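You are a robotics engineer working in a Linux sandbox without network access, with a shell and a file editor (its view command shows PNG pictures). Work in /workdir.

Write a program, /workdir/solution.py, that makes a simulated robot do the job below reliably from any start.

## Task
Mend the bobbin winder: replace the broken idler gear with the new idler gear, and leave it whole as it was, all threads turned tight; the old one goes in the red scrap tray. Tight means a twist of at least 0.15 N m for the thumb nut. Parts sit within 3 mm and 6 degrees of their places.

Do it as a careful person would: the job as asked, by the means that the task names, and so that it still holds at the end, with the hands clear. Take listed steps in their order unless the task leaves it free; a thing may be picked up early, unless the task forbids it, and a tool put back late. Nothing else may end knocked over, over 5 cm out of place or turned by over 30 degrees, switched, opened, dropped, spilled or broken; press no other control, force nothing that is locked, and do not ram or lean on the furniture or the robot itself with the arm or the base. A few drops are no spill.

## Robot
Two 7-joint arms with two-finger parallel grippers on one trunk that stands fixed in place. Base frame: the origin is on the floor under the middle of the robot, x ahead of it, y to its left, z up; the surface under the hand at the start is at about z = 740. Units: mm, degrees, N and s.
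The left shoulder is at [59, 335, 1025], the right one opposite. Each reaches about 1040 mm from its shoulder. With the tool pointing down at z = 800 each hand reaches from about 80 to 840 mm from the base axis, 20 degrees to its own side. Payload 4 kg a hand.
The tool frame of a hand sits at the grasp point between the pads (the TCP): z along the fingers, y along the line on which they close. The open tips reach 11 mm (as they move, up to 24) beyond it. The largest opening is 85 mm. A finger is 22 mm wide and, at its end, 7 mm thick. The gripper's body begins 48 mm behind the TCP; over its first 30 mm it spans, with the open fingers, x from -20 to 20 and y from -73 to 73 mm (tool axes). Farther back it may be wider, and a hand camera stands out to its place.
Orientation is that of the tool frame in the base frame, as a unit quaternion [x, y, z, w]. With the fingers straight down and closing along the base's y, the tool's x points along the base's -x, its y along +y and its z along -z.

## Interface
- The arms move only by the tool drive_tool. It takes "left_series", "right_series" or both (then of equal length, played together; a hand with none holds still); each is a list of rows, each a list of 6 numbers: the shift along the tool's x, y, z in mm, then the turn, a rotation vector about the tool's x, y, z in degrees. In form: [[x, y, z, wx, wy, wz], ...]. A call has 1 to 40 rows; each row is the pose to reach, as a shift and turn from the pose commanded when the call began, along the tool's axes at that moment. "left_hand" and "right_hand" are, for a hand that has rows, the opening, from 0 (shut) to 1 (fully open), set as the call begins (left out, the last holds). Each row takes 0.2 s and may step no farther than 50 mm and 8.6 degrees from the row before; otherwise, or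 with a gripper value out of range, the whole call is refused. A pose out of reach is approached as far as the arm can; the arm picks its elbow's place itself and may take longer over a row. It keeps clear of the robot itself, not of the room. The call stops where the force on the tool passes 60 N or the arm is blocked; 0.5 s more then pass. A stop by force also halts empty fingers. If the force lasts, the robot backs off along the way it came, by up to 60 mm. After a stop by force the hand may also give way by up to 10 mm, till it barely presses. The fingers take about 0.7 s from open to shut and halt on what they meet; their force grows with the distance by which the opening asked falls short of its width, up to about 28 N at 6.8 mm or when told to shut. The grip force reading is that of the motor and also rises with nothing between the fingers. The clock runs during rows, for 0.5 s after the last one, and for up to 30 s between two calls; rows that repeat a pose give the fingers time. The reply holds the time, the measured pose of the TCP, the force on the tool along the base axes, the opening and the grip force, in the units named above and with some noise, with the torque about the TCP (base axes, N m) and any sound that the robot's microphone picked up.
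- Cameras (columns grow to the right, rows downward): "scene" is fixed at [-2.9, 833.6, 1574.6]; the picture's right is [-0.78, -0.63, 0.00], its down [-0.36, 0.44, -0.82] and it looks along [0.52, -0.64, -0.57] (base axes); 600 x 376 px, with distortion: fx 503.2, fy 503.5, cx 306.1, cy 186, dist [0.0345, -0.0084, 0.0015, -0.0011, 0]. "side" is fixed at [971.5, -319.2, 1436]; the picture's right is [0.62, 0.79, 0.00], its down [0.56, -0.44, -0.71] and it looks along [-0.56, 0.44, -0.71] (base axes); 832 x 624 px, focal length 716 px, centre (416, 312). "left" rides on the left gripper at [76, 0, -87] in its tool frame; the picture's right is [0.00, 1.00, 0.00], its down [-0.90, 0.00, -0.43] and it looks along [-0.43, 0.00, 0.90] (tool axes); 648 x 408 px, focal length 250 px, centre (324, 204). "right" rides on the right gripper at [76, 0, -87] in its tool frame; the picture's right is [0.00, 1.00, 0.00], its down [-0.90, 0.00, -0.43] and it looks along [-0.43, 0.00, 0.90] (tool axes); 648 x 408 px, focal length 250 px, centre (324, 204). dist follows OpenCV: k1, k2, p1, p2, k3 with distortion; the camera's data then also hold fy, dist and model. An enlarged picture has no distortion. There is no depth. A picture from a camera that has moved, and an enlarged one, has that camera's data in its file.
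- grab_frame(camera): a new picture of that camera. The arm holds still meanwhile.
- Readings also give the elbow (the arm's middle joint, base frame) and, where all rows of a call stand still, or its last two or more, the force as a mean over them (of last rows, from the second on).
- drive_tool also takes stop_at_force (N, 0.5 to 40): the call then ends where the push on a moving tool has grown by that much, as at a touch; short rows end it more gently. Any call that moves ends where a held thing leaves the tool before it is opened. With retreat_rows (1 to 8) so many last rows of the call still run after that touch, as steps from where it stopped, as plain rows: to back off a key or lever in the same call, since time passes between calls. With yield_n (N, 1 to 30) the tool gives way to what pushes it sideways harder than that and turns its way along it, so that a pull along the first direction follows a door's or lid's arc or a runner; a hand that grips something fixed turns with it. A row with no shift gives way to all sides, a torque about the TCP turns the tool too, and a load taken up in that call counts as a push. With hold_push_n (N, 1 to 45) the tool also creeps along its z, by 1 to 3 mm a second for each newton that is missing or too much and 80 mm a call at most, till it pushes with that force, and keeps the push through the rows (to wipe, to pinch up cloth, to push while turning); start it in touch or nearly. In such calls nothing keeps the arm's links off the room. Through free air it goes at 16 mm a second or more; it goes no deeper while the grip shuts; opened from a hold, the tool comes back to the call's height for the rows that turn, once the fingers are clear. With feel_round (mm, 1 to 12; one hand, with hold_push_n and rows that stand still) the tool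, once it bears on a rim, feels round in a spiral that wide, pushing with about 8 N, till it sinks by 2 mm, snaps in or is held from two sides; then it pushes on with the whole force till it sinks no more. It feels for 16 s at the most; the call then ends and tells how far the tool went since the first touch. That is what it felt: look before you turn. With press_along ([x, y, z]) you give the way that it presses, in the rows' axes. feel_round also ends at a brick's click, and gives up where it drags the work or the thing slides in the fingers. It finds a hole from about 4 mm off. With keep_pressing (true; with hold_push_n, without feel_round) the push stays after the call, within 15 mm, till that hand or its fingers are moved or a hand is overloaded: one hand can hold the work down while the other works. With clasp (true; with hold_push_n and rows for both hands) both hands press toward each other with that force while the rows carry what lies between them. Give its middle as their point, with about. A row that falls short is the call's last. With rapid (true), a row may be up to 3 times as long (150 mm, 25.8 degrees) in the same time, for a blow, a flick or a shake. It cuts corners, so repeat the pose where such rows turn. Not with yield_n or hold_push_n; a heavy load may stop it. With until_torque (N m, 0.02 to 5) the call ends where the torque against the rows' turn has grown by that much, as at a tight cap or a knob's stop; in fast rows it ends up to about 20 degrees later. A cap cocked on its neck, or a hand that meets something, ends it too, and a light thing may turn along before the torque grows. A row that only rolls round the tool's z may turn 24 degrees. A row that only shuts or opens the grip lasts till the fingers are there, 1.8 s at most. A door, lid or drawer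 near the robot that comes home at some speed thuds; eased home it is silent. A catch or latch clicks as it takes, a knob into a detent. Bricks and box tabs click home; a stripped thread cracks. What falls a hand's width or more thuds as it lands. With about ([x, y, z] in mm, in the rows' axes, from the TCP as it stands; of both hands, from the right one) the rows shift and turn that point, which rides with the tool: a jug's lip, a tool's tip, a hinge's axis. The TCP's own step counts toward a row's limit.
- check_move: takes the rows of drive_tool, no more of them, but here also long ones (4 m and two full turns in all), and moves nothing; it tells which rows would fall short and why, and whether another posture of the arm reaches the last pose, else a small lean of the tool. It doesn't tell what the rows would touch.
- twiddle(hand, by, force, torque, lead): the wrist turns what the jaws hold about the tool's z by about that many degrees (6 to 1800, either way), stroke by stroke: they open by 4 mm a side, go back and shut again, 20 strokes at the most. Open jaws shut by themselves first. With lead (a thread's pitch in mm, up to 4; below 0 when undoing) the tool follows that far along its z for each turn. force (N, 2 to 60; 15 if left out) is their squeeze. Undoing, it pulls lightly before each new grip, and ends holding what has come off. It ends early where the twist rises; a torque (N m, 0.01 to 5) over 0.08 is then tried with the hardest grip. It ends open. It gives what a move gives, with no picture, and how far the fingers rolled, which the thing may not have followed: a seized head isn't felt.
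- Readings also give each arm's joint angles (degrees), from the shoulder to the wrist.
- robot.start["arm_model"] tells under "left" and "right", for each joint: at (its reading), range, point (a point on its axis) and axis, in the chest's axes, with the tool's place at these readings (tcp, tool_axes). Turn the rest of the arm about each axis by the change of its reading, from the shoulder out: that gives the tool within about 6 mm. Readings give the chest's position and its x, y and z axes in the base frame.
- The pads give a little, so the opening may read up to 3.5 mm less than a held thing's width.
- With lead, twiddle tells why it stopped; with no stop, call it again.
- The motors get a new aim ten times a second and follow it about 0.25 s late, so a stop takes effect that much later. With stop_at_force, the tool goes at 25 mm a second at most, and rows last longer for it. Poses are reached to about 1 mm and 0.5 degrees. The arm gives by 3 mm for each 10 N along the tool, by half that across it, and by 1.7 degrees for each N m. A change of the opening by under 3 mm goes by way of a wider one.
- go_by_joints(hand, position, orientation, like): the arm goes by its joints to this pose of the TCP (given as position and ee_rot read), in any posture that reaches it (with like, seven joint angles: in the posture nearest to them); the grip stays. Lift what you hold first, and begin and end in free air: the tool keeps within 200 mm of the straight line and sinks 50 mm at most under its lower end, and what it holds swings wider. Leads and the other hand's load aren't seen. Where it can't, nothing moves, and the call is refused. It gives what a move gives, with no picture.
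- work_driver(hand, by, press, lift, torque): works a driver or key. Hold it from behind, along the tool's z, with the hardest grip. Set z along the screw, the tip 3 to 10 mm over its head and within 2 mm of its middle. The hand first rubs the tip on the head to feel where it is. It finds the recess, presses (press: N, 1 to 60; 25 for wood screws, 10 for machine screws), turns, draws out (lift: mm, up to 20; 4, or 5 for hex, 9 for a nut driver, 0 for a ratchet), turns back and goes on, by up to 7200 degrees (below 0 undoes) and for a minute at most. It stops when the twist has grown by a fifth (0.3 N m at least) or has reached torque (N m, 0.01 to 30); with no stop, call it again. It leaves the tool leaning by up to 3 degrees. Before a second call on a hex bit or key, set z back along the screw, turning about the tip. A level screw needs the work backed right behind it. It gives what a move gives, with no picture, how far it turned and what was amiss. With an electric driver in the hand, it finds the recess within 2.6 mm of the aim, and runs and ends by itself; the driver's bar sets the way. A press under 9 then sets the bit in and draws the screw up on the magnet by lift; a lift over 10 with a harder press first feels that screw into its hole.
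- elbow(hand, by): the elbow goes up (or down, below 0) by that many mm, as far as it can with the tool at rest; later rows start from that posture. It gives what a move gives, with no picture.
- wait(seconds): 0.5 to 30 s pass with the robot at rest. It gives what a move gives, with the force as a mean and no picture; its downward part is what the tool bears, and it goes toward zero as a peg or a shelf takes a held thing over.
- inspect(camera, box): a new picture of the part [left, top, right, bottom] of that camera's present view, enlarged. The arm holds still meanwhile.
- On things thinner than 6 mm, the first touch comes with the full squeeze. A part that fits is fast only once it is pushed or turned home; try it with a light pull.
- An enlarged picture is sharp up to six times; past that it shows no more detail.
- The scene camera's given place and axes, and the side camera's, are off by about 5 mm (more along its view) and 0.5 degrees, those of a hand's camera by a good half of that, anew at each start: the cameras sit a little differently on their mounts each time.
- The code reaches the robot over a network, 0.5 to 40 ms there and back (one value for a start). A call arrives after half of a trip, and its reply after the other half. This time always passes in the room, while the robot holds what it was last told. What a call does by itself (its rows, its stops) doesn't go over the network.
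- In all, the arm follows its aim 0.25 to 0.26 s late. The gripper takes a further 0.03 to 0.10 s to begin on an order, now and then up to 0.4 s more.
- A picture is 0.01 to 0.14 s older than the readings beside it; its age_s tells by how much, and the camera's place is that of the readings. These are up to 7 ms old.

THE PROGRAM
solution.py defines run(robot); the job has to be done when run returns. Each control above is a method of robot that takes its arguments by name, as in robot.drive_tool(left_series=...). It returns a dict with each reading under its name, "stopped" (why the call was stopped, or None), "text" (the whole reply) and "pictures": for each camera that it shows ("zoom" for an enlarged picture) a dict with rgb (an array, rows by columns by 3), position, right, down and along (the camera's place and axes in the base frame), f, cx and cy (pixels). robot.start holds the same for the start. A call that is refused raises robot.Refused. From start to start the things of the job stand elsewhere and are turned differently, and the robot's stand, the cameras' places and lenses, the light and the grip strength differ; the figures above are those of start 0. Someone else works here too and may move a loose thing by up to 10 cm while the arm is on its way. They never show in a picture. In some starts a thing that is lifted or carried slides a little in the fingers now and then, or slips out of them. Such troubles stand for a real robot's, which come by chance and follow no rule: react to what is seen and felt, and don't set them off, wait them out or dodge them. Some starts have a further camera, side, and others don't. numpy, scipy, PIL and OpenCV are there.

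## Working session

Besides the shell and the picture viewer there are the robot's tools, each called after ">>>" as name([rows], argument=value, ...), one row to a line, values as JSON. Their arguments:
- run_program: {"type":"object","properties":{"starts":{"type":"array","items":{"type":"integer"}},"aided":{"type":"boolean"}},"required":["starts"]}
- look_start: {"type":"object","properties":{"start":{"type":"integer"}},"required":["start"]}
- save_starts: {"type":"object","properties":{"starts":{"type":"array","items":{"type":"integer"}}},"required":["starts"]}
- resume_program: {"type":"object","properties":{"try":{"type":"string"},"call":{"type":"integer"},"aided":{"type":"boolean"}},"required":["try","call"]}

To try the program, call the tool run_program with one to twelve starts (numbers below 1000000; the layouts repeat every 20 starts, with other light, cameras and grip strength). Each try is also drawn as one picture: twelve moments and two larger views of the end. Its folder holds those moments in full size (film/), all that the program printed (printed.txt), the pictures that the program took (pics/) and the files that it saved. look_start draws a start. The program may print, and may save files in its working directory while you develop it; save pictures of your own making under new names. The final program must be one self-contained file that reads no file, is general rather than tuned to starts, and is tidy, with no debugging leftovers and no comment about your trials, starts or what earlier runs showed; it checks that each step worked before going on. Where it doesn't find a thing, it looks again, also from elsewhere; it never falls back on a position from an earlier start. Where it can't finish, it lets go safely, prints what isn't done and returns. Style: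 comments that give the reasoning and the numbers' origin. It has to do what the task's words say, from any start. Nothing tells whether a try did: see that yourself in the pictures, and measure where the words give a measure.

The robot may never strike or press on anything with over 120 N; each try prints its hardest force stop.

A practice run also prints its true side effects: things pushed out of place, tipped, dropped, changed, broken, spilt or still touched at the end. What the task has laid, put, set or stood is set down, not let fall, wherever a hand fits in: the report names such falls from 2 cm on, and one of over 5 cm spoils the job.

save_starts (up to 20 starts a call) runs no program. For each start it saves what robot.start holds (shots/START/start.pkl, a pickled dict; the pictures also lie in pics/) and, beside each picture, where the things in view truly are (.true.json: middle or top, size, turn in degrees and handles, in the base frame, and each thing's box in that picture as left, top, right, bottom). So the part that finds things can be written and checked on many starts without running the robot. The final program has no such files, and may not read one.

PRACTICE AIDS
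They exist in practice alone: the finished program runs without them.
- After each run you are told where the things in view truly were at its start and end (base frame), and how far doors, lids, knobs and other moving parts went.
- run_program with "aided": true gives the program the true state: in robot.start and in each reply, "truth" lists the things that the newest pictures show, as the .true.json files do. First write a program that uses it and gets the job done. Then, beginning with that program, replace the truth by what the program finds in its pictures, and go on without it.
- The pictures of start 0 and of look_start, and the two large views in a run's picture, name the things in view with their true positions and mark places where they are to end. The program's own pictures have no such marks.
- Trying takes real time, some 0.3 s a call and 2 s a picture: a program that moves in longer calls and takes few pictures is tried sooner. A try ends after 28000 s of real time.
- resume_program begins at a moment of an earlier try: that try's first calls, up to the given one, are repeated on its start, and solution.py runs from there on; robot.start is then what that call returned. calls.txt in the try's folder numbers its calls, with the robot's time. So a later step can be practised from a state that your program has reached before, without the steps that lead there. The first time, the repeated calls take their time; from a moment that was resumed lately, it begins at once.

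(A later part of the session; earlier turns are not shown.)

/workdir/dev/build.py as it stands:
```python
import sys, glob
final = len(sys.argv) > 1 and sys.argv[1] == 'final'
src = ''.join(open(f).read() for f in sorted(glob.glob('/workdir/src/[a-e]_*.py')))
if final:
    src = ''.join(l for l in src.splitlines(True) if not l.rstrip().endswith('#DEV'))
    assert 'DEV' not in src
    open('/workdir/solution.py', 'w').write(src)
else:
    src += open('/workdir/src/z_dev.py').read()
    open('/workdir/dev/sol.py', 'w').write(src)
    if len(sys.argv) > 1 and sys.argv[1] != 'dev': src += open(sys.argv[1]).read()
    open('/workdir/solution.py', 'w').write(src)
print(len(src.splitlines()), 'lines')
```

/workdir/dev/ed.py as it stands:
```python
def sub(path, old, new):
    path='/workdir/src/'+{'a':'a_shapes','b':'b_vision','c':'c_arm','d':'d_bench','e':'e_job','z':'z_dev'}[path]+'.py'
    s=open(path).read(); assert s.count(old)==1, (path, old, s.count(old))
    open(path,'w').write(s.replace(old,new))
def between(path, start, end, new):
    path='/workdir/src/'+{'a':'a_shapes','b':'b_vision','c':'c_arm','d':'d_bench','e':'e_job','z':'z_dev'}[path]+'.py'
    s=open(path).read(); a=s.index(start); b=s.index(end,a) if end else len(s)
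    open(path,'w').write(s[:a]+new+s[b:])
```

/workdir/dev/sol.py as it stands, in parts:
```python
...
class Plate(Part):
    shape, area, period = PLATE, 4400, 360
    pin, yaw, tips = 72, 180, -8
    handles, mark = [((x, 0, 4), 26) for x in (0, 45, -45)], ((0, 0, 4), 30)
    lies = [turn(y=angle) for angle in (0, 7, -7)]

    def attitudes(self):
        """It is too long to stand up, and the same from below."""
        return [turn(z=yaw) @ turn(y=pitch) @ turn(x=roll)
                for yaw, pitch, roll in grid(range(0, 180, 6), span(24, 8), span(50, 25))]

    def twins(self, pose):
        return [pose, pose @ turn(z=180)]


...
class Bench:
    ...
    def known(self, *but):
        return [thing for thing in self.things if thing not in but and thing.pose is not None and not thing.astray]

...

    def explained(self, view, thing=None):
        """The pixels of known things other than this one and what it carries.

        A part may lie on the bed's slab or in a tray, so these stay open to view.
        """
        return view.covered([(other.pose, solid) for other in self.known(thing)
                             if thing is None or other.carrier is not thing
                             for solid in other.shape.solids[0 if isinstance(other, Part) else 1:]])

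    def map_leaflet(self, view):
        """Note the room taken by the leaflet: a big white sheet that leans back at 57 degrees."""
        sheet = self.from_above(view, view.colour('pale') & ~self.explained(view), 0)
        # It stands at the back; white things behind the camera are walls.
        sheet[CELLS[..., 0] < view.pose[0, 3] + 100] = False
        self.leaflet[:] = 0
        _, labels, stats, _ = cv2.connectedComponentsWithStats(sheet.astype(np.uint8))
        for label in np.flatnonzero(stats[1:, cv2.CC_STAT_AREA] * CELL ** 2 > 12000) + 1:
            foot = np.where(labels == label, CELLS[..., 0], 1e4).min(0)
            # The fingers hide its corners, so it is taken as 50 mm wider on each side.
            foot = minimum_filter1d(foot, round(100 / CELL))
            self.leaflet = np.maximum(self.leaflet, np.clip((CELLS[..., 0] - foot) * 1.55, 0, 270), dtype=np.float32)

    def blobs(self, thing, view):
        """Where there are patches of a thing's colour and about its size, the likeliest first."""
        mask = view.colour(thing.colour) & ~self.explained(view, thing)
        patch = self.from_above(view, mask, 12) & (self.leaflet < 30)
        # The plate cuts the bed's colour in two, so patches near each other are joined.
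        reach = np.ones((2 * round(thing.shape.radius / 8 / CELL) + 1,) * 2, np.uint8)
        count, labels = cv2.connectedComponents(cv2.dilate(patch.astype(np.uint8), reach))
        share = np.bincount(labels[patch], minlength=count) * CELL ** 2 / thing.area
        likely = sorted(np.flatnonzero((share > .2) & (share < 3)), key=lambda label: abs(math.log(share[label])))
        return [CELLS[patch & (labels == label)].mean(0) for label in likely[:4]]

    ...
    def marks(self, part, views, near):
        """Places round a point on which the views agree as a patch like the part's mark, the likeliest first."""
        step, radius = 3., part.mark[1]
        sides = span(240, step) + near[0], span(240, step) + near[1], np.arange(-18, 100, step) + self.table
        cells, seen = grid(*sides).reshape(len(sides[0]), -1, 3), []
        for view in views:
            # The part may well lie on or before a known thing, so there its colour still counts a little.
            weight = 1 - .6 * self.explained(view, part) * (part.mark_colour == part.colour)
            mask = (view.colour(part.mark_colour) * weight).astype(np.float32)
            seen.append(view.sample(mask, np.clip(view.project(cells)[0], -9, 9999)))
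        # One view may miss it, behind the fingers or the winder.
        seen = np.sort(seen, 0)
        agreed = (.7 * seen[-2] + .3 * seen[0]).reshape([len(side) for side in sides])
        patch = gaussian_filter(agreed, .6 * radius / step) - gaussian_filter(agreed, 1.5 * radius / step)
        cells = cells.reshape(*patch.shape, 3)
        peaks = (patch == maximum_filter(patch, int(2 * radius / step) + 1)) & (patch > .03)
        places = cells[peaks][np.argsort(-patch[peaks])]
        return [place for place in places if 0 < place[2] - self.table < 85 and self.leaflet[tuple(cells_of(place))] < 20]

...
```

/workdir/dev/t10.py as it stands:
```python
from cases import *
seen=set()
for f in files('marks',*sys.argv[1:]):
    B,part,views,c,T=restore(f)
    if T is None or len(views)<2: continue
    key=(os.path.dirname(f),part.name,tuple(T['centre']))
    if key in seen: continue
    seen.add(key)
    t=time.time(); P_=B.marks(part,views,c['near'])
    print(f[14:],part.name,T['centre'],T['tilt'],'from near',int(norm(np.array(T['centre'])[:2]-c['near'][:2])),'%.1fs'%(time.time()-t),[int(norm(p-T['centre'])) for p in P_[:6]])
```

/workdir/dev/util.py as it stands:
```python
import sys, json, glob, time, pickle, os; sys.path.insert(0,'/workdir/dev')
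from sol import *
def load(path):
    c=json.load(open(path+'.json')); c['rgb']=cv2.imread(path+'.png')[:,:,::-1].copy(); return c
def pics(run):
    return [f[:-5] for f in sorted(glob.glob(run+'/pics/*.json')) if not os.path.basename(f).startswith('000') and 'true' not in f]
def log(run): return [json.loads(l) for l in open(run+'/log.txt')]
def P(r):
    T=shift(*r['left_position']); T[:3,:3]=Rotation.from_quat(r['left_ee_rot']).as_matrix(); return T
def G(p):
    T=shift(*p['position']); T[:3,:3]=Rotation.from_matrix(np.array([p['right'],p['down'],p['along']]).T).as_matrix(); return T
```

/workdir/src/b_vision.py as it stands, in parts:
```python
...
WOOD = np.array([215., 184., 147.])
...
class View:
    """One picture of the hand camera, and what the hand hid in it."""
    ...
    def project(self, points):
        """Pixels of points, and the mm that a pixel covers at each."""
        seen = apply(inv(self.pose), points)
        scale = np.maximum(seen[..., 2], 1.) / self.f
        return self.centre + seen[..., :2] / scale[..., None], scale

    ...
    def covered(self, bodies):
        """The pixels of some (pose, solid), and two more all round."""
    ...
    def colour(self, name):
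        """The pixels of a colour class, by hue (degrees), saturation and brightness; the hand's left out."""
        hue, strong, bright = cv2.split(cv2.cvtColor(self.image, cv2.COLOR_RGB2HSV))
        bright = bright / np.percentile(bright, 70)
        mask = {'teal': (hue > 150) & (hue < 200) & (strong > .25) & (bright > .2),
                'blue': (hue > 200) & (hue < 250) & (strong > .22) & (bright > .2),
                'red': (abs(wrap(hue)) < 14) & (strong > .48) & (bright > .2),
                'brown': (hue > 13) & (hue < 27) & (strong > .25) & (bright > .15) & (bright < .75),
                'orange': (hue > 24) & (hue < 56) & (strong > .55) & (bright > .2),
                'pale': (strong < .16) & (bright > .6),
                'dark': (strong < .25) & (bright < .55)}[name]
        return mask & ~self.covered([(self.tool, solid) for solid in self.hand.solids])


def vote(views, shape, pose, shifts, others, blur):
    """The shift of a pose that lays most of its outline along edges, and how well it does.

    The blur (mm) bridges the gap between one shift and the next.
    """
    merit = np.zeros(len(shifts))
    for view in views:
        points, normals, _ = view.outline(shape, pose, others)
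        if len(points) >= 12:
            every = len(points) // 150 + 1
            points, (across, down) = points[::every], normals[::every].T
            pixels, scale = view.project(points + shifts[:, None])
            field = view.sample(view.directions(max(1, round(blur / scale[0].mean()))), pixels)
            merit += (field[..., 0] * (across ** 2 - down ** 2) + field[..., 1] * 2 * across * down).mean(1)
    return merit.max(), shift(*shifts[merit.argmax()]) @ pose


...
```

>>> run_program(starts=[148,149,150,151,152,153,154,156,157,158], aided=true)

```text
start 148: the program ran to its end; ended at 408 s after 221 calls; force stops 0; side effects: none; picture: runs/018_start148/film.png
truly, at the start (base frame, mm): bobbin winder bed middle [501.0, 20.0, 773.0], turned -123.0 degrees; drive gear middle [520.0, 49.0, 784.0], turned -123.0 degrees; spindle gear middle [478.0, -17.0, 787.0], turned -123.0 degrees; idler gear middle [369.0, 205.0, 751.0], turned -162.0 degrees; bridge plate middle [502.0, 20.0, 790.0], turned -123.0 degrees; thumb nut middle [543.0, 84.0, 802.0], turned -123.0 degrees; thumb nut middle [460.0, -43.0, 802.0], turned -123.0 degrees; crank middle [506.0, 58.0, 820.0], turned -123.0 degrees; broken idler gear middle [494.0, 9.0, 773.0], turned -123.0 degrees; red scrap tray top [596.0, -177.0, 744.0], turned 74.0 degrees; scrap tray middle [596.0, -177.0, 748.0], turned -106.0 degrees; spares dish middle [531.0, 321.0, 748.0], turned -72.0 degrees
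truly, at the end (base frame, mm): bobbin winder bed middle [500.0, 19.0, 773.0], turned -123.0 degrees; drive gear middle [519.0, 49.0, 784.0], turned -123.0 degrees; spindle gear middle [477.0, -17.0, 787.0], turned -99.0 degrees; idler gear middle [505.0, -13.0, 784.0], turned -156.0 degrees; bridge plate middle [428.0, 92.0, 751.0], turned -95.0 degrees; thumb nut middle [553.0, 115.0, 751.0], turned 18.0 degrees; thumb nut middle [521.0, -28.0, 773.0], turned -32.0 degrees; crank middle [470.0, 133.0, 750.0], turned -110.0 degrees; broken idler gear middle [552.0, 27.0, 773.0], turned 75.0 degrees; red scrap tray top [596.0, -177.0, 744.0], turned 74.0 degrees; scrap tray middle [596.0, -177.0, 748.0], turned -106.0 degrees; bobbin winder leaflet middle [786.0, 76.0, 873.0], turned -89.0 degrees; spares dish middle [531.0, 321.0, 748.0], turned -72.0 degrees

start 149: the program ran to its end; ended at 443 s after 224 calls; force stops 0; side effects: none; picture: runs/018_start149/film.png
truly, at the start (base frame, mm): bobbin winder bed middle [492.0, -26.0, 773.0], turned -54.0 degrees; drive gear middle [471.0, 2.0, 784.0], turned -54.0 degrees; spindle gear middle [517.0, -61.0, 787.0], turned -54.0 degrees; idler gear middle [536.0, 161.0, 751.0], turned -62.0 degrees; bridge plate middle [491.0, -25.0, 790.0], turned -54.0 degrees; thumb nut middle [447.0, 37.0, 802.0], turned -54.0 degrees; thumb nut middle [536.0, -87.0, 802.0], turned -54.0 degrees; crank middle [458.0, -7.0, 820.0], turned -54.0 degrees; broken idler gear middle [499.0, -36.0, 773.0], turned -54.0 degrees; red scrap tray top [538.0, -233.0, 744.0], turned 93.0 degrees; scrap tray middle [538.0, -233.0, 748.0], turned -87.0 degrees; spares dish middle [482.0, 277.0, 748.0],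 turned -62.0 degrees; bobbin winder leaflet middle [742.0, 27.0, 873.0], turned -80.0 degrees
truly, at the end (base frame, mm): bobbin winder bed middle [491.0, -26.0, 773.0], turned -54.0 degrees; drive gear middle [469.0, 2.0, 784.0], turned -54.0 degrees; spindle gear middle [516.0, -61.0, 787.0], turned -53.0 degrees; idler gear middle [528.0, -34.0, 779.0], turned -62.0 degrees; bridge plate middle [535.0, 44.0, 744.0], turned -57.0 degrees; thumb nut middle [420.0, 2.0, 773.0], turned -54.0 degrees; thumb nut middle [591.0, -51.0, 751.0], turned -48.0 degrees; crank middle [410.0, -56.0, 761.0], turned -40.0 degrees; broken idler gear middle [553.0, -64.0, 773.0], turned -48.0 degrees; red scrap tray top [538.0, -233.0, 744.0], turned 93.0 degrees; bobbin winder leaflet middle [742.0, 27.0, 873.0], turned -80.0 degrees; scrap tray middle [538.0, -233.0, 748.0], turned -87.0 degrees; spares dish middle [482.0, 277.0, 748.0], turned -62.0 degrees

start 150: the program ran to its end; ended at 393 s after 197 calls; force stops 0; side effects: none; picture: runs/018_start150/film.png
truly, at the start (base frame, mm): bobbin winder bed middle [459.0, 139.0, 773.0], turned -91.0 degrees; drive gear middle [460.0, 174.0, 784.0], turned -91.0 degrees; spindle gear middle [458.0, 96.0, 787.0], turned -91.0 degrees; idler gear middle [478.0, 299.0, 751.0], turned 107.0 degrees; bridge plate middle [459.0, 140.0, 790.0], turned -91.0 degrees; thumb nut middle [461.0, 216.0, 802.0], turned -91.0 degrees; thumb nut middle [458.0, 64.0, 802.0], turned -91.0 degrees; crank middle [443.0, 175.0, 820.0], turned -91.0 degrees; broken idler gear middle [459.0, 126.0, 773.0], turned -91.0 degrees; red scrap tray top [476.0, -54.0, 744.0], turned 76.0 degrees; spares dish middle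 [417.0, 420.0, 748.0], turned -89.0 degrees; bobbin winder leaflet middle [689.0, 166.0, 873.0], turned -84.0 degrees; scrap tray middle [476.0, -54.0, 748.0], turned -104.0 degrees
truly, at the end (base frame, mm): bobbin winder bed middle [458.0, 139.0, 773.0], turned -91.0 degrees; drive gear middle [459.0, 174.0, 784.0], turned -91.0 degrees; spindle gear middle [456.0, 96.0, 787.0], turned -91.0 degrees; idler gear middle [499.0, 122.0, 773.0], turned 102.0 degrees; bridge plate middle [391.0, 185.0, 744.0], turned -97.0 degrees; thumb nut middle [307.0, 336.0, 748.0], turned -153.0 degrees; thumb nut middle [411.0, 97.0, 770.0], turned 17.0 degrees; crank middle [339.0, 204.0, 754.0], turned -121.0 degrees; broken idler gear middle [457.0, 126.0, 773.0], turned -91.0 degrees; red scrap tray top [476.0, -54.0, 744.0], turned 76.0 degrees; bobbin winder leaflet middle [689.0, 166.0, 873.0], turned -84.0 degrees; scrap tray middle [476.0, -54.0, 748.0], turned -104.0 degrees; spares dish middle [417.0, 420.0, 748.0], turned -89.0 degrees
failed broken gear

start 151: the program ran to its end; ended at 420 s after 208 calls; force stops 0; side effects: winder broken was dropped, not set down; picture: runs/018_start151/film.png
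truly, at the start (base frame, mm): bobbin winder bed middle [659.0, 59.0, 773.0], turned -102.0 degrees; drive gear middle [666.0, 93.0, 784.0], turned -102.0 degrees; spindle gear middle [650.0, 17.0, 787.0], turned -102.0 degrees; idler gear middle [508.0, 85.0, 751.0], turned 151.0 degrees; bridge plate middle [659.0, 60.0, 790.0], turned -102.0 degrees; thumb nut middle [675.0, 135.0, 802.0], turned -102.0 degrees; thumb nut middle [643.0, -14.0, 802.0], turned -102.0 degrees; crank middle [650.0, 97.0, 820.0], turned -102.0 degrees; broken idler gear middle [656.0, 46.0, 773.0], turned -102.0 degrees; red scrap tray top [447.0, -93.0, 744.0], turned -42.0 degrees; spares dish middle [583.0, 279.0, 748.0], turned -72.0 degrees; scrap tray middle [447.0, -93.0, 748.0], turned 138.0 degrees; bobbin winder leaflet middle [852.0, 60.0, 873.0], turned -92.0 degrees
truly, at the end (base frame, mm): bobbin winder bed middle [659.0, 59.0, 773.0], turned -102.0 degrees; drive gear middle [666.0, 94.0, 784.0], turned -102.0 degrees; spindle gear middle [649.0, 17.0, 787.0], turned -102.0 degrees; idler gear middle [725.0, 41.0, 761.0], turned -171.0 degrees; bridge plate middle [593.0, 95.0, 759.0], turned -126.0 degrees; thumb nut middle [553.0, 145.0, 751.0], turned 43.0 degrees; thumb nut middle [704.0, -33.0, 748.0], turned -79.0 degrees; crank middle [594.0, 197.0, 750.0], turned -30.0 degrees; broken idler gear middle [728.0, -71.0, 751.0], turned -144.0 degrees; red scrap tray top [447.0, -93.0, 744.0], turned -42.0 degrees; bobbin winder leaflet middle [852.0, 60.0, 873.0], turned -92.0 degrees; spares dish middle [580.0, 297.0, 748.0], turned -77.0 degrees; scrap tray middle [447.0, -93.0, 748.0], turned 138.0 degrees
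failed new gear

start 152: the program ran to its end; ended at 412 s after 213 calls; force stops 0; side effects: none; picture: runs/018_start152/film.png
truly, at the start (base frame, mm): bobbin winder bed middle [364.0, 108.0, 773.0], turned -55.0 degrees; drive gear middle [344.0, 136.0, 784.0], turned -55.0 degrees; spindle gear middle [388.0, 72.0, 787.0], turned -55.0 degrees; idler gear middle [367.0, 509.0, 751.0], turned 64.0 degrees; bridge plate middle [363.0, 109.0, 790.0], turned -55.0 degrees; thumb nut middle [320.0, 171.0, 802.0], turned -55.0 degrees; thumb nut middle [407.0, 46.0, 802.0], turned -55.0 degrees; crank middle [330.0, 127.0, 820.0], turned -55.0 degrees; broken idler gear middle [371.0, 97.0, 773.0], turned -55.0 degrees; red scrap tray top [476.0, -74.0, 744.0], turned 89.0 degrees; scrap tray middle [476.0, -74.0, 748.0], turned -91.0 degrees; bobbin winder leaflet middle [690.0, 189.0, 873.0], turned -98.0 degrees; spares dish middle [397.0, 410.0, 748.0], turned -90.0 degrees
truly, at the end (base frame, mm): bobbin winder bed middle [362.0, 108.0, 773.0], turned -55.0 degrees; drive gear middle [341.0, 137.0, 784.0], turned -55.0 degrees; spindle gear middle [387.0, 73.0, 787.0], turned -52.0 degrees; idler gear middle [361.0, 113.0, 788.0], turned 69.0 degrees; bridge plate middle [409.0, 176.0, 758.0], turned -30.0 degrees; thumb nut middle [305.0, 128.0, 770.0], turned 132.0 degrees; thumb nut middle [441.0, 55.0, 770.0], turned 154.0 degrees; crank middle [283.0, 66.0, 757.0], turned -65.0 degrees; broken idler gear middle [402.0, 98.0, 778.0], turned -68.0 degrees; red scrap tray top [476.0, -74.0, 744.0], turned 89.0 degrees; scrap tray middle [476.0, -74.0, 748.0], turned -91.0 degrees; bobbin winder leaflet middle [690.0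, 189.0, 873.0], turned -98.0 degrees; spares dish middle [397.0, 410.0, 748.0], turned -90.0 degrees

start 153: the program ran to its end; ended at 419 s after 221 calls; force stops 0; side effects: none; picture: runs/018_start153/film.png
truly, at the start (base frame, mm): bobbin winder bed middle [459.0, 82.0, 773.0], turned -113.0 degrees; drive gear middle [473.0, 114.0, 784.0], turned -113.0 degrees; spindle gear middle [442.0, 43.0, 787.0], turned -113.0 degrees; idler gear middle [455.0, 251.0, 751.0], turned -20.0 degrees; bridge plate middle [459.0, 83.0, 790.0], turned -113.0 degrees; thumb nut middle [489.0, 153.0, 802.0], turned -113.0 degrees; thumb nut middle [430.0, 13.0, 802.0], turned -113.0 degrees; crank middle [457.0, 121.0, 820.0], turned -113.0 degrees; broken idler gear middle [454.0, 70.0, 773.0], turned -113.0 degrees; red scrap tray top [538.0, -103.0, 744.0], turned 82.0 degrees; spares dish middle [446.0, 363.0, 748.0], turned -87.0 degrees; scrap tray middle [538.0, -103.0, 748.0], turned -98.0 degrees; bobbin winder leaflet middle [728.0, 166.0, 873.0], turned -85.0 degrees
truly, at the end (base frame, mm): bobbin winder bed middle [457.0, 82.0, 773.0], turned -113.0 degrees; drive gear middle [470.0, 115.0, 784.0], turned -113.0 degrees; spindle gear middle [440.0, 43.0, 787.0], turned -102.0 degrees; idler gear middle [572.0, 29.0, 755.0], turned 22.0 degrees; bridge plate middle [403.0, 157.0, 744.0], turned -128.0 degrees; thumb nut middle [566.0, 194.0, 748.0], turned -175.0 degrees; thumb nut middle [407.0, 17.0, 770.0], turned 61.0 degrees; crank middle [322.0, 138.0, 750.0], turned 103.0 degrees; broken idler gear middle [484.0, 74.0, 778.0], turned -96.0 degrees; red scrap tray top [538.0, -103.0, 744.0], turned 82.0 degrees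; scrap tray middle [538.0, -103.0, 748.0], turned -98.0 degrees; bobbin winder leaflet middle [728.0, 166.0, 873.0], turned -85.0 degrees; spares dish middle [446.0, 363.0, 748.0], turned -87.0 degrees

start 154: the program ran to its end; ended at 423 s after 221 calls; force stops 0; side effects: winder broken was dropped, not set down; picture: runs/018_start154/film.png
truly, at the start (base frame, mm): bobbin winder bed middle [320.0, 106.0, 773.0], turned -136.0 degrees; drive gear middle [345.0, 130.0, 784.0], turned -136.0 degrees; spindle gear middle [289.0, 76.0, 787.0], turned -136.0 degrees; idler gear middle [427.0, 285.0, 751.0], turned -57.0 degrees; bridge plate middle [321.0, 107.0, 790.0], turned -136.0 degrees; thumb nut middle [375.0, 160.0, 802.0], turned -136.0 degrees; thumb nut middle [266.0, 54.0, 802.0], turned -136.0 degrees; crank middle [333.0, 143.0, 820.0], turned -136.0 degrees; broken idler gear middle [310.0, 97.0, 773.0], turned -136.0 degrees; red scrap tray top [500.0, 121.0, 744.0], turned -9.0 degrees; spares dish middle [387.0, 418.0, 748.0], turned -96.0 degrees; scrap tray middle [500.0, 121.0, 748.0], turned 171.0 degrees; bobbin winder leaflet middle [696.0, 185.0, 873.0], turned -96.0 degrees
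truly, at the end (base frame, mm): bobbin winder bed middle [319.0, 107.0, 773.0], turned -136.0 degrees; drive gear middle [344.0, 131.0, 784.0], turned -136.0 degrees; spindle gear middle [287.0, 77.0, 787.0], turned -135.0 degrees; idler gear middle [298.0, 113.0, 782.0], turned -24.0 degrees; bridge plate middle [414.0, 109.0, 759.0], turned -124.0 degrees; thumb nut middle [391.0, 292.0, 748.0], turned 10.0 degrees; thumb nut middle [233.0, 81.0, 770.0], turned 50.0 degrees; crank middle [282.0, 214.0, 750.0], turned -3.0 degrees; broken idler gear middle [242.0, -39.0, 760.0], turned -148.0 degrees; red scrap tray top [501.0, 121.0, 744.0], turned -9.0 degrees; scrap tray middle [501.0, 121.0, 748.0], turned 171.0 degrees; spares dish middle [387.0, 418.0, 748.0], turned -96.0 degrees; bobbin winder leaflet middle [696.0, 185.0, 873.0], turned -96.0 degrees
failed crank

start 156: the program ran to its end; ended at 32 s after 34 calls; force stops 0; side effects: none; picture: runs/018_start156/film.png
truly, at the start (base frame, mm): bobbin winder bed middle [484.0, 196.0, 773.0], turned -98.0 degrees; drive gear middle [489.0, 231.0, 784.0], turned -98.0 degrees; spindle gear middle [478.0, 153.0, 787.0], turned -98.0 degrees; idler gear middle [478.0, 355.0, 751.0], turned -78.0 degrees; bridge plate middle [484.0, 197.0, 790.0], turned -98.0 degrees; thumb nut middle [494.0, 272.0, 802.0], turned -98.0 degrees; thumb nut middle [474.0, 122.0, 802.0], turned -98.0 degrees; crank middle [472.0, 233.0, 820.0], turned -98.0 degrees; broken idler gear middle [482.0, 183.0, 773.0], turned -98.0 degrees; red scrap tray top [573.0, -12.0, 744.0], turned 69.0 degrees; spares dish middle [533.0, 427.0, 748.0], turned -79.0 degrees; scrap tray middle [573.0, -12.0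, 748.0], turned -111.0 degrees; bobbin winder leaflet middle [793.0, 189.0, 873.0], turned -79.0 degrees
truly, at the end (base frame, mm): bobbin winder bed middle [484.0, 196.0, 773.0], turned -98.0 degrees; drive gear middle [489.0, 231.0, 784.0], turned -98.0 degrees; spindle gear middle [478.0, 153.0, 787.0], turned -98.0 degrees; idler gear middle [478.0, 355.0, 751.0], turned -78.0 degrees; bridge plate middle [484.0, 197.0, 790.0], turned -98.0 degrees; thumb nut middle [494.0, 272.0, 802.0], turned -98.0 degrees; thumb nut middle [474.0, 122.0, 802.0], turned -98.0 degrees; crank middle [472.0, 233.0, 820.0], turned -98.0 degrees; broken idler gear middle [482.0, 183.0, 773.0], turned -98.0 degrees; red scrap tray top [573.0, -12.0, 744.0], turned 69.0 degrees; scrap tray middle [573.0, -12.0, 748.0], turned -111.0 degrees

start 157: the program ran to its end; ended at 421 s after 224 calls; force stops 0; side effects: none; picture: runs/018_start157/film.png
truly, at the start (base frame, mm): bobbin winder bed middle [495.0, 138.0, 773.0], turned -74.0 degrees; drive gear middle [485.0, 171.0, 784.0], turned -74.0 degrees; spindle gear middle [507.0, 97.0, 787.0], turned -74.0 degrees; idler gear middle [302.0, 144.0, 751.0], turned 74.0 degrees; bridge plate middle [495.0, 139.0, 790.0], turned -74.0 degrees; thumb nut middle [473.0, 212.0, 802.0], turned -74.0 degrees; thumb nut middle [516.0, 66.0, 802.0], turned -74.0 degrees; crank middle [469.0, 167.0, 820.0], turned -74.0 degrees; broken idler gear middle [498.0, 125.0, 773.0], turned -74.0 degrees; red scrap tray top [542.0, -137.0, 744.0], turned 81.0 degrees; scrap tray middle [542.0, -137.0, 748.0], turned -99.0 degrees; spares dish middle [459.0, 365.0, 748.0], turned -85.0 degrees; bobbin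 winder leaflet middle [725.0, 127.0, 873.0], turned -89.0 degrees
truly, at the end (base frame, mm): bobbin winder bed middle [494.0, 137.0, 773.0], turned -74.0 degrees; drive gear middle [484.0, 171.0, 784.0], turned -74.0 degrees; spindle gear middle [506.0, 96.0, 787.0], turned -71.0 degrees; idler gear middle [592.0, 167.0, 751.0], turned 132.0 degrees; bridge plate middle [454.0, 126.0, 766.0], turned -62.0 degrees; thumb nut middle [614.0, 292.0, 751.0], turned 15.0 degrees; thumb nut middle [619.0, 136.0, 751.0], turned -98.0 degrees; crank middle [398.0, 77.0, 750.0], turned 150.0 degrees; broken idler gear middle [538.0, 109.0, 777.0], turned 113.0 degrees; red scrap tray top [542.0, -137.0, 744.0], turned 81.0 degrees; bobbin winder leaflet middle [725.0, 127.0, 873.0], turned -89.0 degrees; spares dish middle [459.0, 365.0, 748.0], turned -85.0 degrees; scrap tray middle [542.0, -137.0, 748.0], turned -99.0 degrees

start 158: the program ran to its end; ended at 426 s after 216 calls; force stops 0; side effects: none; picture: runs/018_start158/film.png
truly, at the start (base frame, mm): bobbin winder bed middle [467.0, -63.0, 773.0], turned -89.0 degrees; drive gear middle [466.0, -28.0, 784.0], turned -89.0 degrees; spindle gear middle [468.0, -106.0, 787.0], turned -89.0 degrees; idler gear middle [432.0, 98.0, 751.0], turned 0.0 degrees; bridge plate middle [467.0, -62.0, 790.0], turned -89.0 degrees; thumb nut middle [466.0, 14.0, 802.0], turned -89.0 degrees; thumb nut middle [468.0, -138.0, 802.0], turned -89.0 degrees; crank middle [450.0, -29.0, 820.0], turned -89.0 degrees; broken idler gear middle [467.0, -76.0, 773.0], turned -89.0 degrees; red scrap tray top [582.0, -188.0, 744.0], turned 92.0 degrees; spares dish middle [497.0, 310.0, 748.0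], turned -90.0 degrees; bobbin winder leaflet middle [777.0, 69.0, 873.0], turned -84.0 degrees; scrap tray middle [582.0, -188.0, 748.0], turned -88.0 degrees
truly, at the end (base frame, mm): bobbin winder bed middle [465.0, -64.0, 773.0], turned -89.0 degrees; drive gear middle [464.0, -29.0, 784.0], turned -88.0 degrees; spindle gear middle [467.0, -107.0, 787.0], turned -89.0 degrees; idler gear middle [481.0, -94.0, 818.0], turned -26.0 degrees; bridge plate middle [502.0, -41.0, 771.0], turned -92.0 degrees; thumb nut middle [510.0, 170.0, 748.0], turned 20.0 degrees; thumb nut middle [634.0, -14.0, 748.0], turned 123.0 degrees; crank middle [410.0, -18.0, 765.0], turned -102.0 degrees; broken idler gear middle [483.0, -82.0, 792.0], turned -96.0 degrees; red scrap tray top [582.0, -188.0, 744.0], turned 92.0 degrees; scrap tray middle [582.0, -188.0, 748.0], turned -88.0 degrees; bobbin winder leaflet middle [777.0, 69.0, 873.0], turned -84.0 degrees
```

```bash
cd /workdir; cut -c1-190 runs/018_start156/notes.txt | grep -v "travel\|chose" | tail -32; for s in 150 151 154; do grep -A12 CRASH runs/018_start$s/notes.txt | grep -E "Stuck|Trouble|Error" | cut -c1-160; done; python3 dev/t10.py 018
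```

```text
1 4.0 unwound right [329.9, -420.1, 1130.0] [-28.9, -4.0, -9.2, 94.8, -0.7, 89.0, 109.5]
2 19.2 unwound left [400.4, 130.0, 1109.9] [3.8, 13.9, -35.0, 81.4, 8.0, 87.1, 141.7]
5 19.2    fit 1 BED+ pic 3 (481.7 198.2 740.8 | 82.3 t0.0) score 0.80 d [8.24, 7.46, 0.8]
5 19.2    brass 0.36000001430511475 0.0
6 19.2    fit 2 TRAY pic 4 (571.6 -9.7 738.8 | 69.4 t0.0) score 0.94 d [2.28, -0.56, -1.22]
7 19.2    fit 3 TRAY pic 5 (530.9 428.8 740.1 | 100.8 t0.0) score 0.92 d [0.7, 0.78, 0.12]
8 19.2    fit 4 GEAR pic 6 (239.2 134.5 740.0 | 0.3 t0.0) score 0.19 d [0.09, 0.26, 0.03]
9 19.2    fit 5 GEAR pic 7 (500.2 389.9 740.0 | -2.1 t0.0) score 0.30 d [4.87, 0.54, -0.03]
10 19.2    fit 6 GEAR pic 8 (449.2 251.2 762.0 | 4.7 t0.0) score 0.19 d [5.82, 10.0, -0.03]
11 19.2    fit 7 GEAR pic 9 (292.7 610.3 740.0 | -0.2 t0.0) score 0.09 d [-7.41, -0.44, -0.02]
13 19.2    fit 8 GEAR pic 11 (239.2 134.6 740.0 | 0.1 t0.0) score 0.18 d [0.37, 0.28, -0.03]
14 19.2    fit 9 GEAR pic 12 (499.0 390.7 739.9 | 2.1 t0.0) score 0.26 d [3.5, 0.96, -0.07]
15 19.2    fit 10 GEAR pic 13 (448.5 245.8 762.0 | 5.5 t0.0) score 0.25 d [4.55, 2.77, 0.01]
16 19.2    fit 11 GEAR pic 14 (299.9 609.7 740.0 | -1.4 t0.0) score 0.07 d [0.14, -0.08, 0.0]
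19 25.1    fit 12 GEAR pic 16 (317.9 618.2 740.0 | 2.3 t0.0) score 0.06 d [7.85, -11.76, -0.02]
20 25.1    fit 13 GEAR pic 17 (264.7 426.0 740.0 | 1.8 t0.0) score 0.15 d [-4.57, 10.13, 0.04]
21 25.1    fit 14 GEAR pic 18 (485.3 378.5 740.0 | 10.0 t0.0) score 0.20 d [-5.66, 1.38, -0.0]
22 25.1    fit 15 GEAR pic 19 (282.7 23.9 740.0 | 8.7 t0.0) score 0.12 d [8.31, 3.58, 0.01]
25 28.6    fit 16 GEAR pic 21 (220.0 549.3 740.0 | 4.6 t0.0) score 0.14 d [4.92, 3.01, 0.01]
26 28.6    fit 17 GEAR pic 22 (294.1 617.1 740.0 | 0.2 t0.0) score 0.11 d [-9.56, -10.51, -0.02]
27 28.6    fit 18 GEAR pic 23 (495.5 389.1 740.0 | -1.1 t0.0) score 0.25 d [4.22, 4.51, -0.0]
28 28.6    fit 19 GEAR pic 24 (230.7 226.6 740.0 | 5.6 t0.0) score 0.16 d [-8.74, -8.53, -0.0]
31 32.0    fit 20 GEAR pic 26 (494.6 426.9 740.0 | 1.3 t0.0) score 0.25 d [4.72, 9.3, 0.03]
32 32.0    fit 21 GEAR pic 27 (677.0 382.3 740.0 | 3.4 t0.0) score 0.15 d [0.28, 0.73, -0.01]
33 32.0    fit 22 GEAR pic 28 (247.9 -133.3 740.0 | 2.5 t0.0) score 0.11 d [1.55, -5.61, 0.01]
34 32.0    fit 23 GEAR pic 29 (273.0 -36.8 740.0 | 5.0 t0.0) score 0.12 d [-1.95, -6.44, 0.02]
    raise Trouble('the fingers met something on their way down')
<run_path>.Trouble: the fingers met something on their way down
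    raise Trouble(f'the hand fell short of its goal ({stopped})')
<run_path>.Trouble: the hand fell short of its goal (None)
IndexError: list index out of range
018_start148/marks01.pkl crank [470.0, 132.0, 750.0] 90 from near 50 0.4s [24, 318, 295]
018_start148/marks02.pkl thumb nut [553.0, 115.0, 751.0] 47 from near 16 0.3s [1, 248, 191, 103, 164, 73]
018_start148/marks03.pkl thumb nut [520.0, -28.0, 773.0] 90 from near 20 0.3s [0, 276, 295, 238, 252, 73]
018_start148/marks04.pkl bridge plate [428.0, 92.0, 751.0] 36 from near 19 0.5s [259, 238, 319, 270]
018_start148/marks05.pkl broken gear [552.0, 27.0, 773.0] 180 from near 51 0.4s [5, 40]
018_start148/marks06.pkl new gear [505.0, -13.0, 784.0] 44 from near 8 0.4s [12, 168, 242, 198, 181, 103]
018_start149/marks01.pkl crank [412.0, -53.0, 762.0] 47 from near 25 0.3s [21, 188, 177, 200]
018_start149/marks02.pkl thumb nut [420.0, 2.0, 773.0] 90 from near 28 0.3s [4, 168, 200, 235, 219, 229]
018_start149/marks03.pkl thumb nut [591.0, -51.0, 751.0] 90 from near 49 0.3s [3, 315, 295, 180, 160, 125]
018_start149/marks04.pkl bridge plate [535.0, 44.0, 744.0] 0 from near 5 0.4s []
018_start149/marks05.pkl broken gear [553.0, -63.0, 773.0] 0 from near 1 0.3s [12, 97]
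018_start149/marks06.pkl new gear [528.0, -34.0, 779.0] 18 from near 5 0.3s [15, 138, 125, 90, 266, 108]
018_start150/marks01.pkl crank [339.0, 204.0, 754.0] 152 from near 89 0.3s [22, 228, 248]
018_start150/marks02.pkl thumb nut [307.0, 336.0, 748.0] 0 from near 169 0.3s [105, 4, 98, 95, 157, 259]
018_start150/marks03.pkl thumb nut [429.0, 95.0, 773.0] 90 from near 22 0.3s [2, 220, 230, 264, 229, 206]
018_start150/marks04.pkl bridge plate [425.0, 179.0, 776.0] 11 from near 7 0.4s [179, 45, 64, 239]
018_start150/marks05.pkl new gear [499.0, 122.0, 773.0] 0 from near 11 0.3s [5, 119, 106, 129, 134, 260]
018_start151/marks01.pkl crank [594.0, 197.0, 750.0] 90 from near 78 0.3s [24, 303, 285, 255]
018_start151/marks02.pkl thumb nut [641.0, 131.0, 773.0] 90 from near 16 0.3s [2, 230, 142, 121, 128, 130]
018_start151/marks03.pkl thumb nut [705.0, -27.0, 748.0] 180 from near 52 0.4s [1, 172, 137, 292, 93, 68]
018_start151/marks04.pkl bridge plate [593.0, 95.0, 759.0] 18 from near 45 0.4s [129]
018_start151/marks05.pkl broken gear [728.0, -71.0, 751.0] 180 from near 113 0.3s [11, 174]
018_start151/marks06.pkl new gear [725.0, 41.0, 761.0] 36 from near 19 0.3s [7, 179, 87, 122, 146, 154]
018_start152/marks01.pkl crank [283.0, 66.0, 757.0] 32 from near 25 0.3s [22]
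018_start152/marks02.pkl thumb nut [305.0, 129.0, 770.0] 0 from near 1 0.3s [4, 114, 250, 201, 185, 206]
018_start152/marks03.pkl thumb nut [441.0, 55.0, 770.0] 0 from near 1 0.3s [3, 279, 255, 295, 246, 283]
018_start152/marks04.pkl bridge plate [409.0, 176.0, 758.0] 164 from near 55 0.4s [277, 61]
018_start152/marks05.pkl broken gear [402.0, 98.0, 778.0] 15 from near 9 0.3s [14, 67]
018_start152/marks06.pkl new gear [361.0, 113.0, 788.0] 16 from near 2 0.5s [114, 251, 212, 8, 261, 99]
018_start153/marks01.pkl crank [323.0, 138.0, 750.0] 90 from near 112 0.3s [22, 261, 301, 317]
018_start153/marks02.pkl thumb nut [566.0, 194.0, 748.0] 180 from near 58 0.3s [2, 266, 291, 290, 265, 232]
018_start153/marks03.pkl thumb nut [397.0, 44.0, 770.0] 180 from near 33 0.3s [2, 177, 142, 180, 224, 243]
018_start153/marks04.pkl bridge plate [403.0, 157.0, 744.0] 180 from near 54 0.4s [234, 209, 108]
018_start153/marks05.pkl broken gear [484.0, 74.0, 778.0] 16 from near 1 0.3s [13, 45]
018_start153/marks06.pkl new gear [572.0, 29.0, 755.0] 131 from near 71 0.3s [4, 75, 96, 206, 326, 294]
018_start154/marks01.pkl crank [282.0, 214.0, 750.0] 90 from near 94 0.3s [24, 180, 204, 243, 262, 276]
018_start154/marks02.pkl thumb nut [391.0, 292.0, 748.0] 180 from near 123 0.3s [2, 206, 182, 216, 189, 373]
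018_start154/marks03.pkl thumb nut [233.0, 81.0, 770.0] 180 from near 34 0.3s [6, 163, 222, 236, 71, 183]
018_start154/marks04.pkl bridge plate [414.0, 109.0, 759.0] 156 from near 43 0.4s [292, 59]
018_start154/marks05.pkl broken gear [242.0, -39.0, 760.0] 90 from near 145 0.3s [4, 193]
018_start154/marks06.pkl new gear [298.0, 113.0, 782.0] 35 from near 0 0.3s [18, 108, 117, 150, 226, 253]
018_start157/marks01.pkl crank [445.0, 112.0, 762.0] 90 from near 39 0.3s [24, 208]
018_start157/marks02.pkl thumb nut [614.0, 292.0, 751.0] 90 from near 114 0.3s [4, 326, 359, 327, 352, 245]
018_start157/marks03.pkl thumb nut [619.0, 136.0, 751.0] 90 from near 111 0.3s [5, 334, 311, 334, 313, 154]
018_start157/marks04.pkl bridge plate [463.0, 132.0, 782.0] 120 from near 28 0.4s [66, 60, 223, 161]
018_start157/marks05.pkl broken gear [538.0, 116.0, 777.0] 131 from near 49 0.3s [10, 72]
018_start157/marks06.pkl new gear [592.0, 167.0, 751.0] 180 from near 67 0.3s [167, 4, 147, 76, 87, 77]
018_start158/marks01.pkl crank [410.0, -18.0, 765.0] 69 from near 15 0.3s [22, 237, 211, 195]
018_start158/marks02.pkl thumb nut [510.0, 170.0, 748.0] 180 from near 162 0.3s [360, 422, 269, 249, 278, 322]
018_start158/marks03.pkl thumb nut [472.0, -125.0, 804.0] 25 from near 1 0.3s [223, 312, 284, 248, 292, 199]
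018_start158/marks04.pkl bridge plate [499.0, -41.0, 772.0] 30 from near 11 0.4s [54, 67, 176, 244]
018_start158/marks05.pkl broken gear [483.0, -82.0, 792.0] 2 from near 4 0.3s [22, 57]
018_start158/marks06.pkl new gear [481.0, -94.0, 818.0] 16 from near 2 0.3s [126, 45, 184, 273, 216, 190]
```

```bash
cd /workdir; ls runs/018_start156/pics | head -20; cd dev; python3 -c "
from util import *
p=pics('/workdir/runs/018_start156')
class C: pass
cam=C(); cam.error=np.eye(4)
rgb=load(p[0])['rgb']; rows,columns=rgb.shape[:2]
wood=np.median(rgb[rows // 5:rows // 2, columns // 6:-columns // 6].reshape(-1, 3), axis=0); print(wood, WOOD/wood)
cam.gains=WOOD/wood
v=View(load(p[1]),cam,85)
m=v.colour('pale')
im=np.clip(v.image[:,:,::-1],0,255).astype(np.uint8)
uv=v.project(np.array([478,355,755.]))[0].astype(int); print(uv)
hue,s,b=cv2.split(cv2.cvtColor(v.image,cv2.COLOR_RGB2HSV)); b/=np.percentile(b,70)
print(s[uv[1]-8:uv[1]+9:4,uv[0]-10:uv[0]+11:4].round(2)); print(b[uv[1]-8:uv[1]+9:4,uv[0]-10:uv[0]+11:4].round(2))
cv2.imwrite('/tmp/a.jpg',np.hstack([im,np.dstack([m*255]*3).astype(np.uint8)]))
"
```

```text
000_left.json
000_left.png
000_right.json
000_right.png
000_scene.json
000_scene.png
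000_side.json
000_side.png
004_left.json
004_left.png
005_left.json
005_left.png
006_zoom.json
006_zoom.png
007_zoom.json
007_zoom.png
008_zoom.json
008_zoom.png
009_zoom.json
009_zoom.png
[206. 162. 117.] [1.04368932 1.13580247 1.25641026]
[444 175]
[[0.23 0.03 0.06 0.06 0.08 0.04]
 [0.07 0.03 0.04 0.09 0.11 0.07]
 [0.02 0.01 0.03 0.1  0.11 0.07]
 [0.07 0.01 0.04 0.11 0.1  0.1 ]
 [0.31 0.06 0.01 0.01 0.12 0.34]]
[[0.74 1.02 1.13 1.13 1.16 1.12]
 [0.81 1.07 0.9  1.18 1.21 1.15]
 [0.82 0.89 1.   1.05 1.11 1.13]
 [0.71 0.91 0.98 1.22 1.19 0.8 ]
 [0.66 0.82 0.92 0.84 0.57 0.62]]
```

View /tmp/a.jpg

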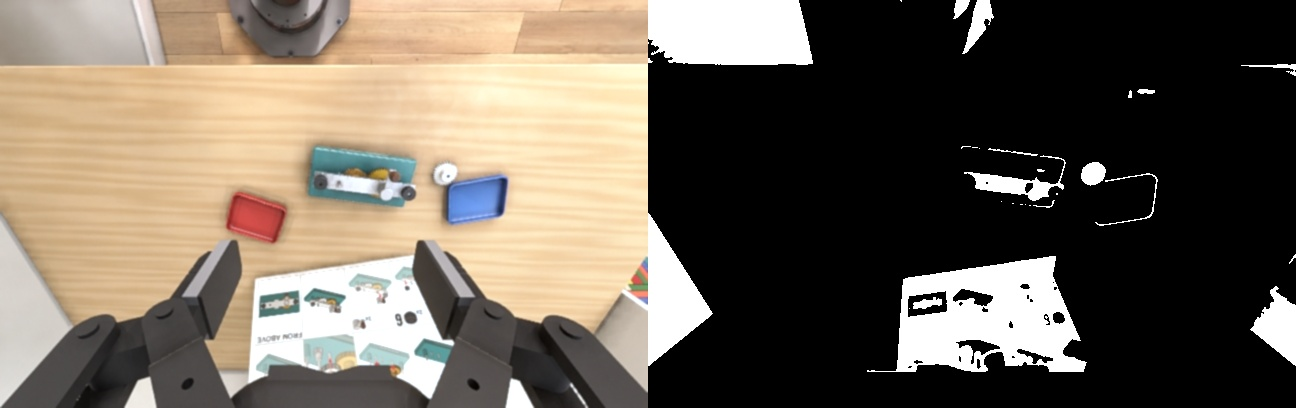

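```bash
cd /workdir; cat > /tmp/p6.py <<'EOF'
import sys; sys.path.insert(0,'/workdir/dev')
from ed import *
sub('b', """        return mask & ~self.covered([(self.tool, solid) for solid in self.hand.solids])
""", """        # Where two colours blur into each other there is a thin line of a third.
        mask = cv2.morphologyEx(mask.astype(np.uint8), cv2.MORPH_OPEN, np.ones((3, 3), np.uint8)) > 0
        return mask & ~self.covered([(self.tool, solid) for solid in self.hand.solids])
""")
between('d', "    def explained(", "    def map_leaflet(", '''    def explained(self, view, things):
        """The pixels of some things. A part may lie on the bed's slab or in a tray, so these stay open to view."""
        return view.covered([(thing.pose, solid) for thing in things
                             for solid in thing.shape.solids[0 if isinstance(thing, Part) else 1:]])

''')
sub('d', "~self.explained(view), 0)", "~self.explained(view, self.known()), 0)")
sub('d', """        mask = view.colour(thing.colour) & ~self.explained(view, thing)
""", """        others = [other for other in self.known(thing) if other.carrier is not thing]
        mask = view.colour(thing.colour) & ~self.explained(view, others)
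""")
sub('d', """        for view in views:
            # The part may well lie on or before a known thing, so there its colour still counts a little.
            weight = 1 - .6 * self.explained(view, part) * (part.mark_colour == part.colour)
            mask = (view.colour(part.mark_colour) * weight).astype(np.float32)
""", """        # The bed's steel and brass pass for pale and orange.
        similar = [other for other in self.known(part) if other.colour == part.mark_colour
                   or other is self.bed and part.mark_colour in ('pale', 'orange')]
        for view in views:
            # The part may well lie on or before such a thing, so there its colour still counts a little.
            mask = (view.colour(part.mark_colour) * (1 - .6 * self.explained(view, similar))).astype(np.float32)
""")
sub('d', """        places = cells[peaks][np.argsort(-patch[peaks])]
""", """        # What falls seldom rolls farther than 150 mm.
        places = cells[peaks][np.argsort(-patch[peaks] / (1 + (norm(cells[peaks] - near, axis=1) / 150) ** 2))]
""")
sub('d', "for x in (0, 45, -45)], ((0, 0, 4), 30)", "for x in (0, 45, -45)], ((0, 0, 4), 13)")
EOF
python3 /tmp/p6.py; python3 dev/build.py; python3 dev/t10.py 017 018 | sed -e 's/_start//; s/.pkl//; s/\[[0-9.-]*, [0-9.-]*, /[/; s/from near//; s/0\.[0-9]s//' | sort -k2,3 | awk '{ if ($0 !~ /\] [0-9]+ +[0-9]+ +\[[0-9][,\]]/) print }'
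```

```text
1725 lines
017147/marks03 bridge plate [760.0] 0  0  [10, 62, 66, 175, 111, 221]
018149/marks04 bridge plate [744.0] 0  5  [11, 60, 18, 61, 123, 155]
018150/marks04 bridge plate [776.0] 11  7  [16, 61, 60, 29, 163, 158]
018151/marks04 bridge plate [759.0] 18  45  [63, 6, 66, 170, 174, 173]
018152/marks04 bridge plate [758.0] 164  55  [10, 63, 62, 161, 175, 238]
018153/marks04 bridge plate [744.0] 180  54  [10, 61, 64, 74, 100, 221]
018157/marks04 bridge plate [782.0] 120  28  [65, 60, 18, 180, 177, 164]
018158/marks04 bridge plate [772.0] 30  11  [22, 62, 64, 163, 74, 191]
018149/marks05 broken gear [773.0] 0  1  [12, 97]
018152/marks05 broken gear [778.0] 15  9  [14, 67]
018153/marks05 broken gear [778.0] 16  1  [13, 45]
018158/marks05 broken gear [792.0] 2  4  [19, 57]
018148/marks01 crank [750.0] 90  50  [24]
018151/marks01 crank [750.0] 90  78  [24, 302]
018153/marks01 crank [750.0] 90  112  [22]
018154/marks01 crank [750.0] 90  94  [24, 174]
018150/marks01 crank [754.0] 152  89  [22]
018152/marks01 crank [757.0] 32  25  [22]
018149/marks01 crank [762.0] 47  25  [21]
018157/marks01 crank [762.0] 90  39  [24]
018158/marks01 crank [765.0] 69  15  [22]
018149/marks06 new gear [779.0] 18  5  [15, 138, 90, 108, 266, 110]
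018154/marks06 new gear [782.0] 35  0  [18, 104, 117, 150, 226, 253]
018158/marks06 new gear [818.0] 16  2  [43, 126, 184, 99, 190, 216]
018158/marks02 thumb nut [748.0] 180  162  [306, 319, 360, 249, 278, 269]
```

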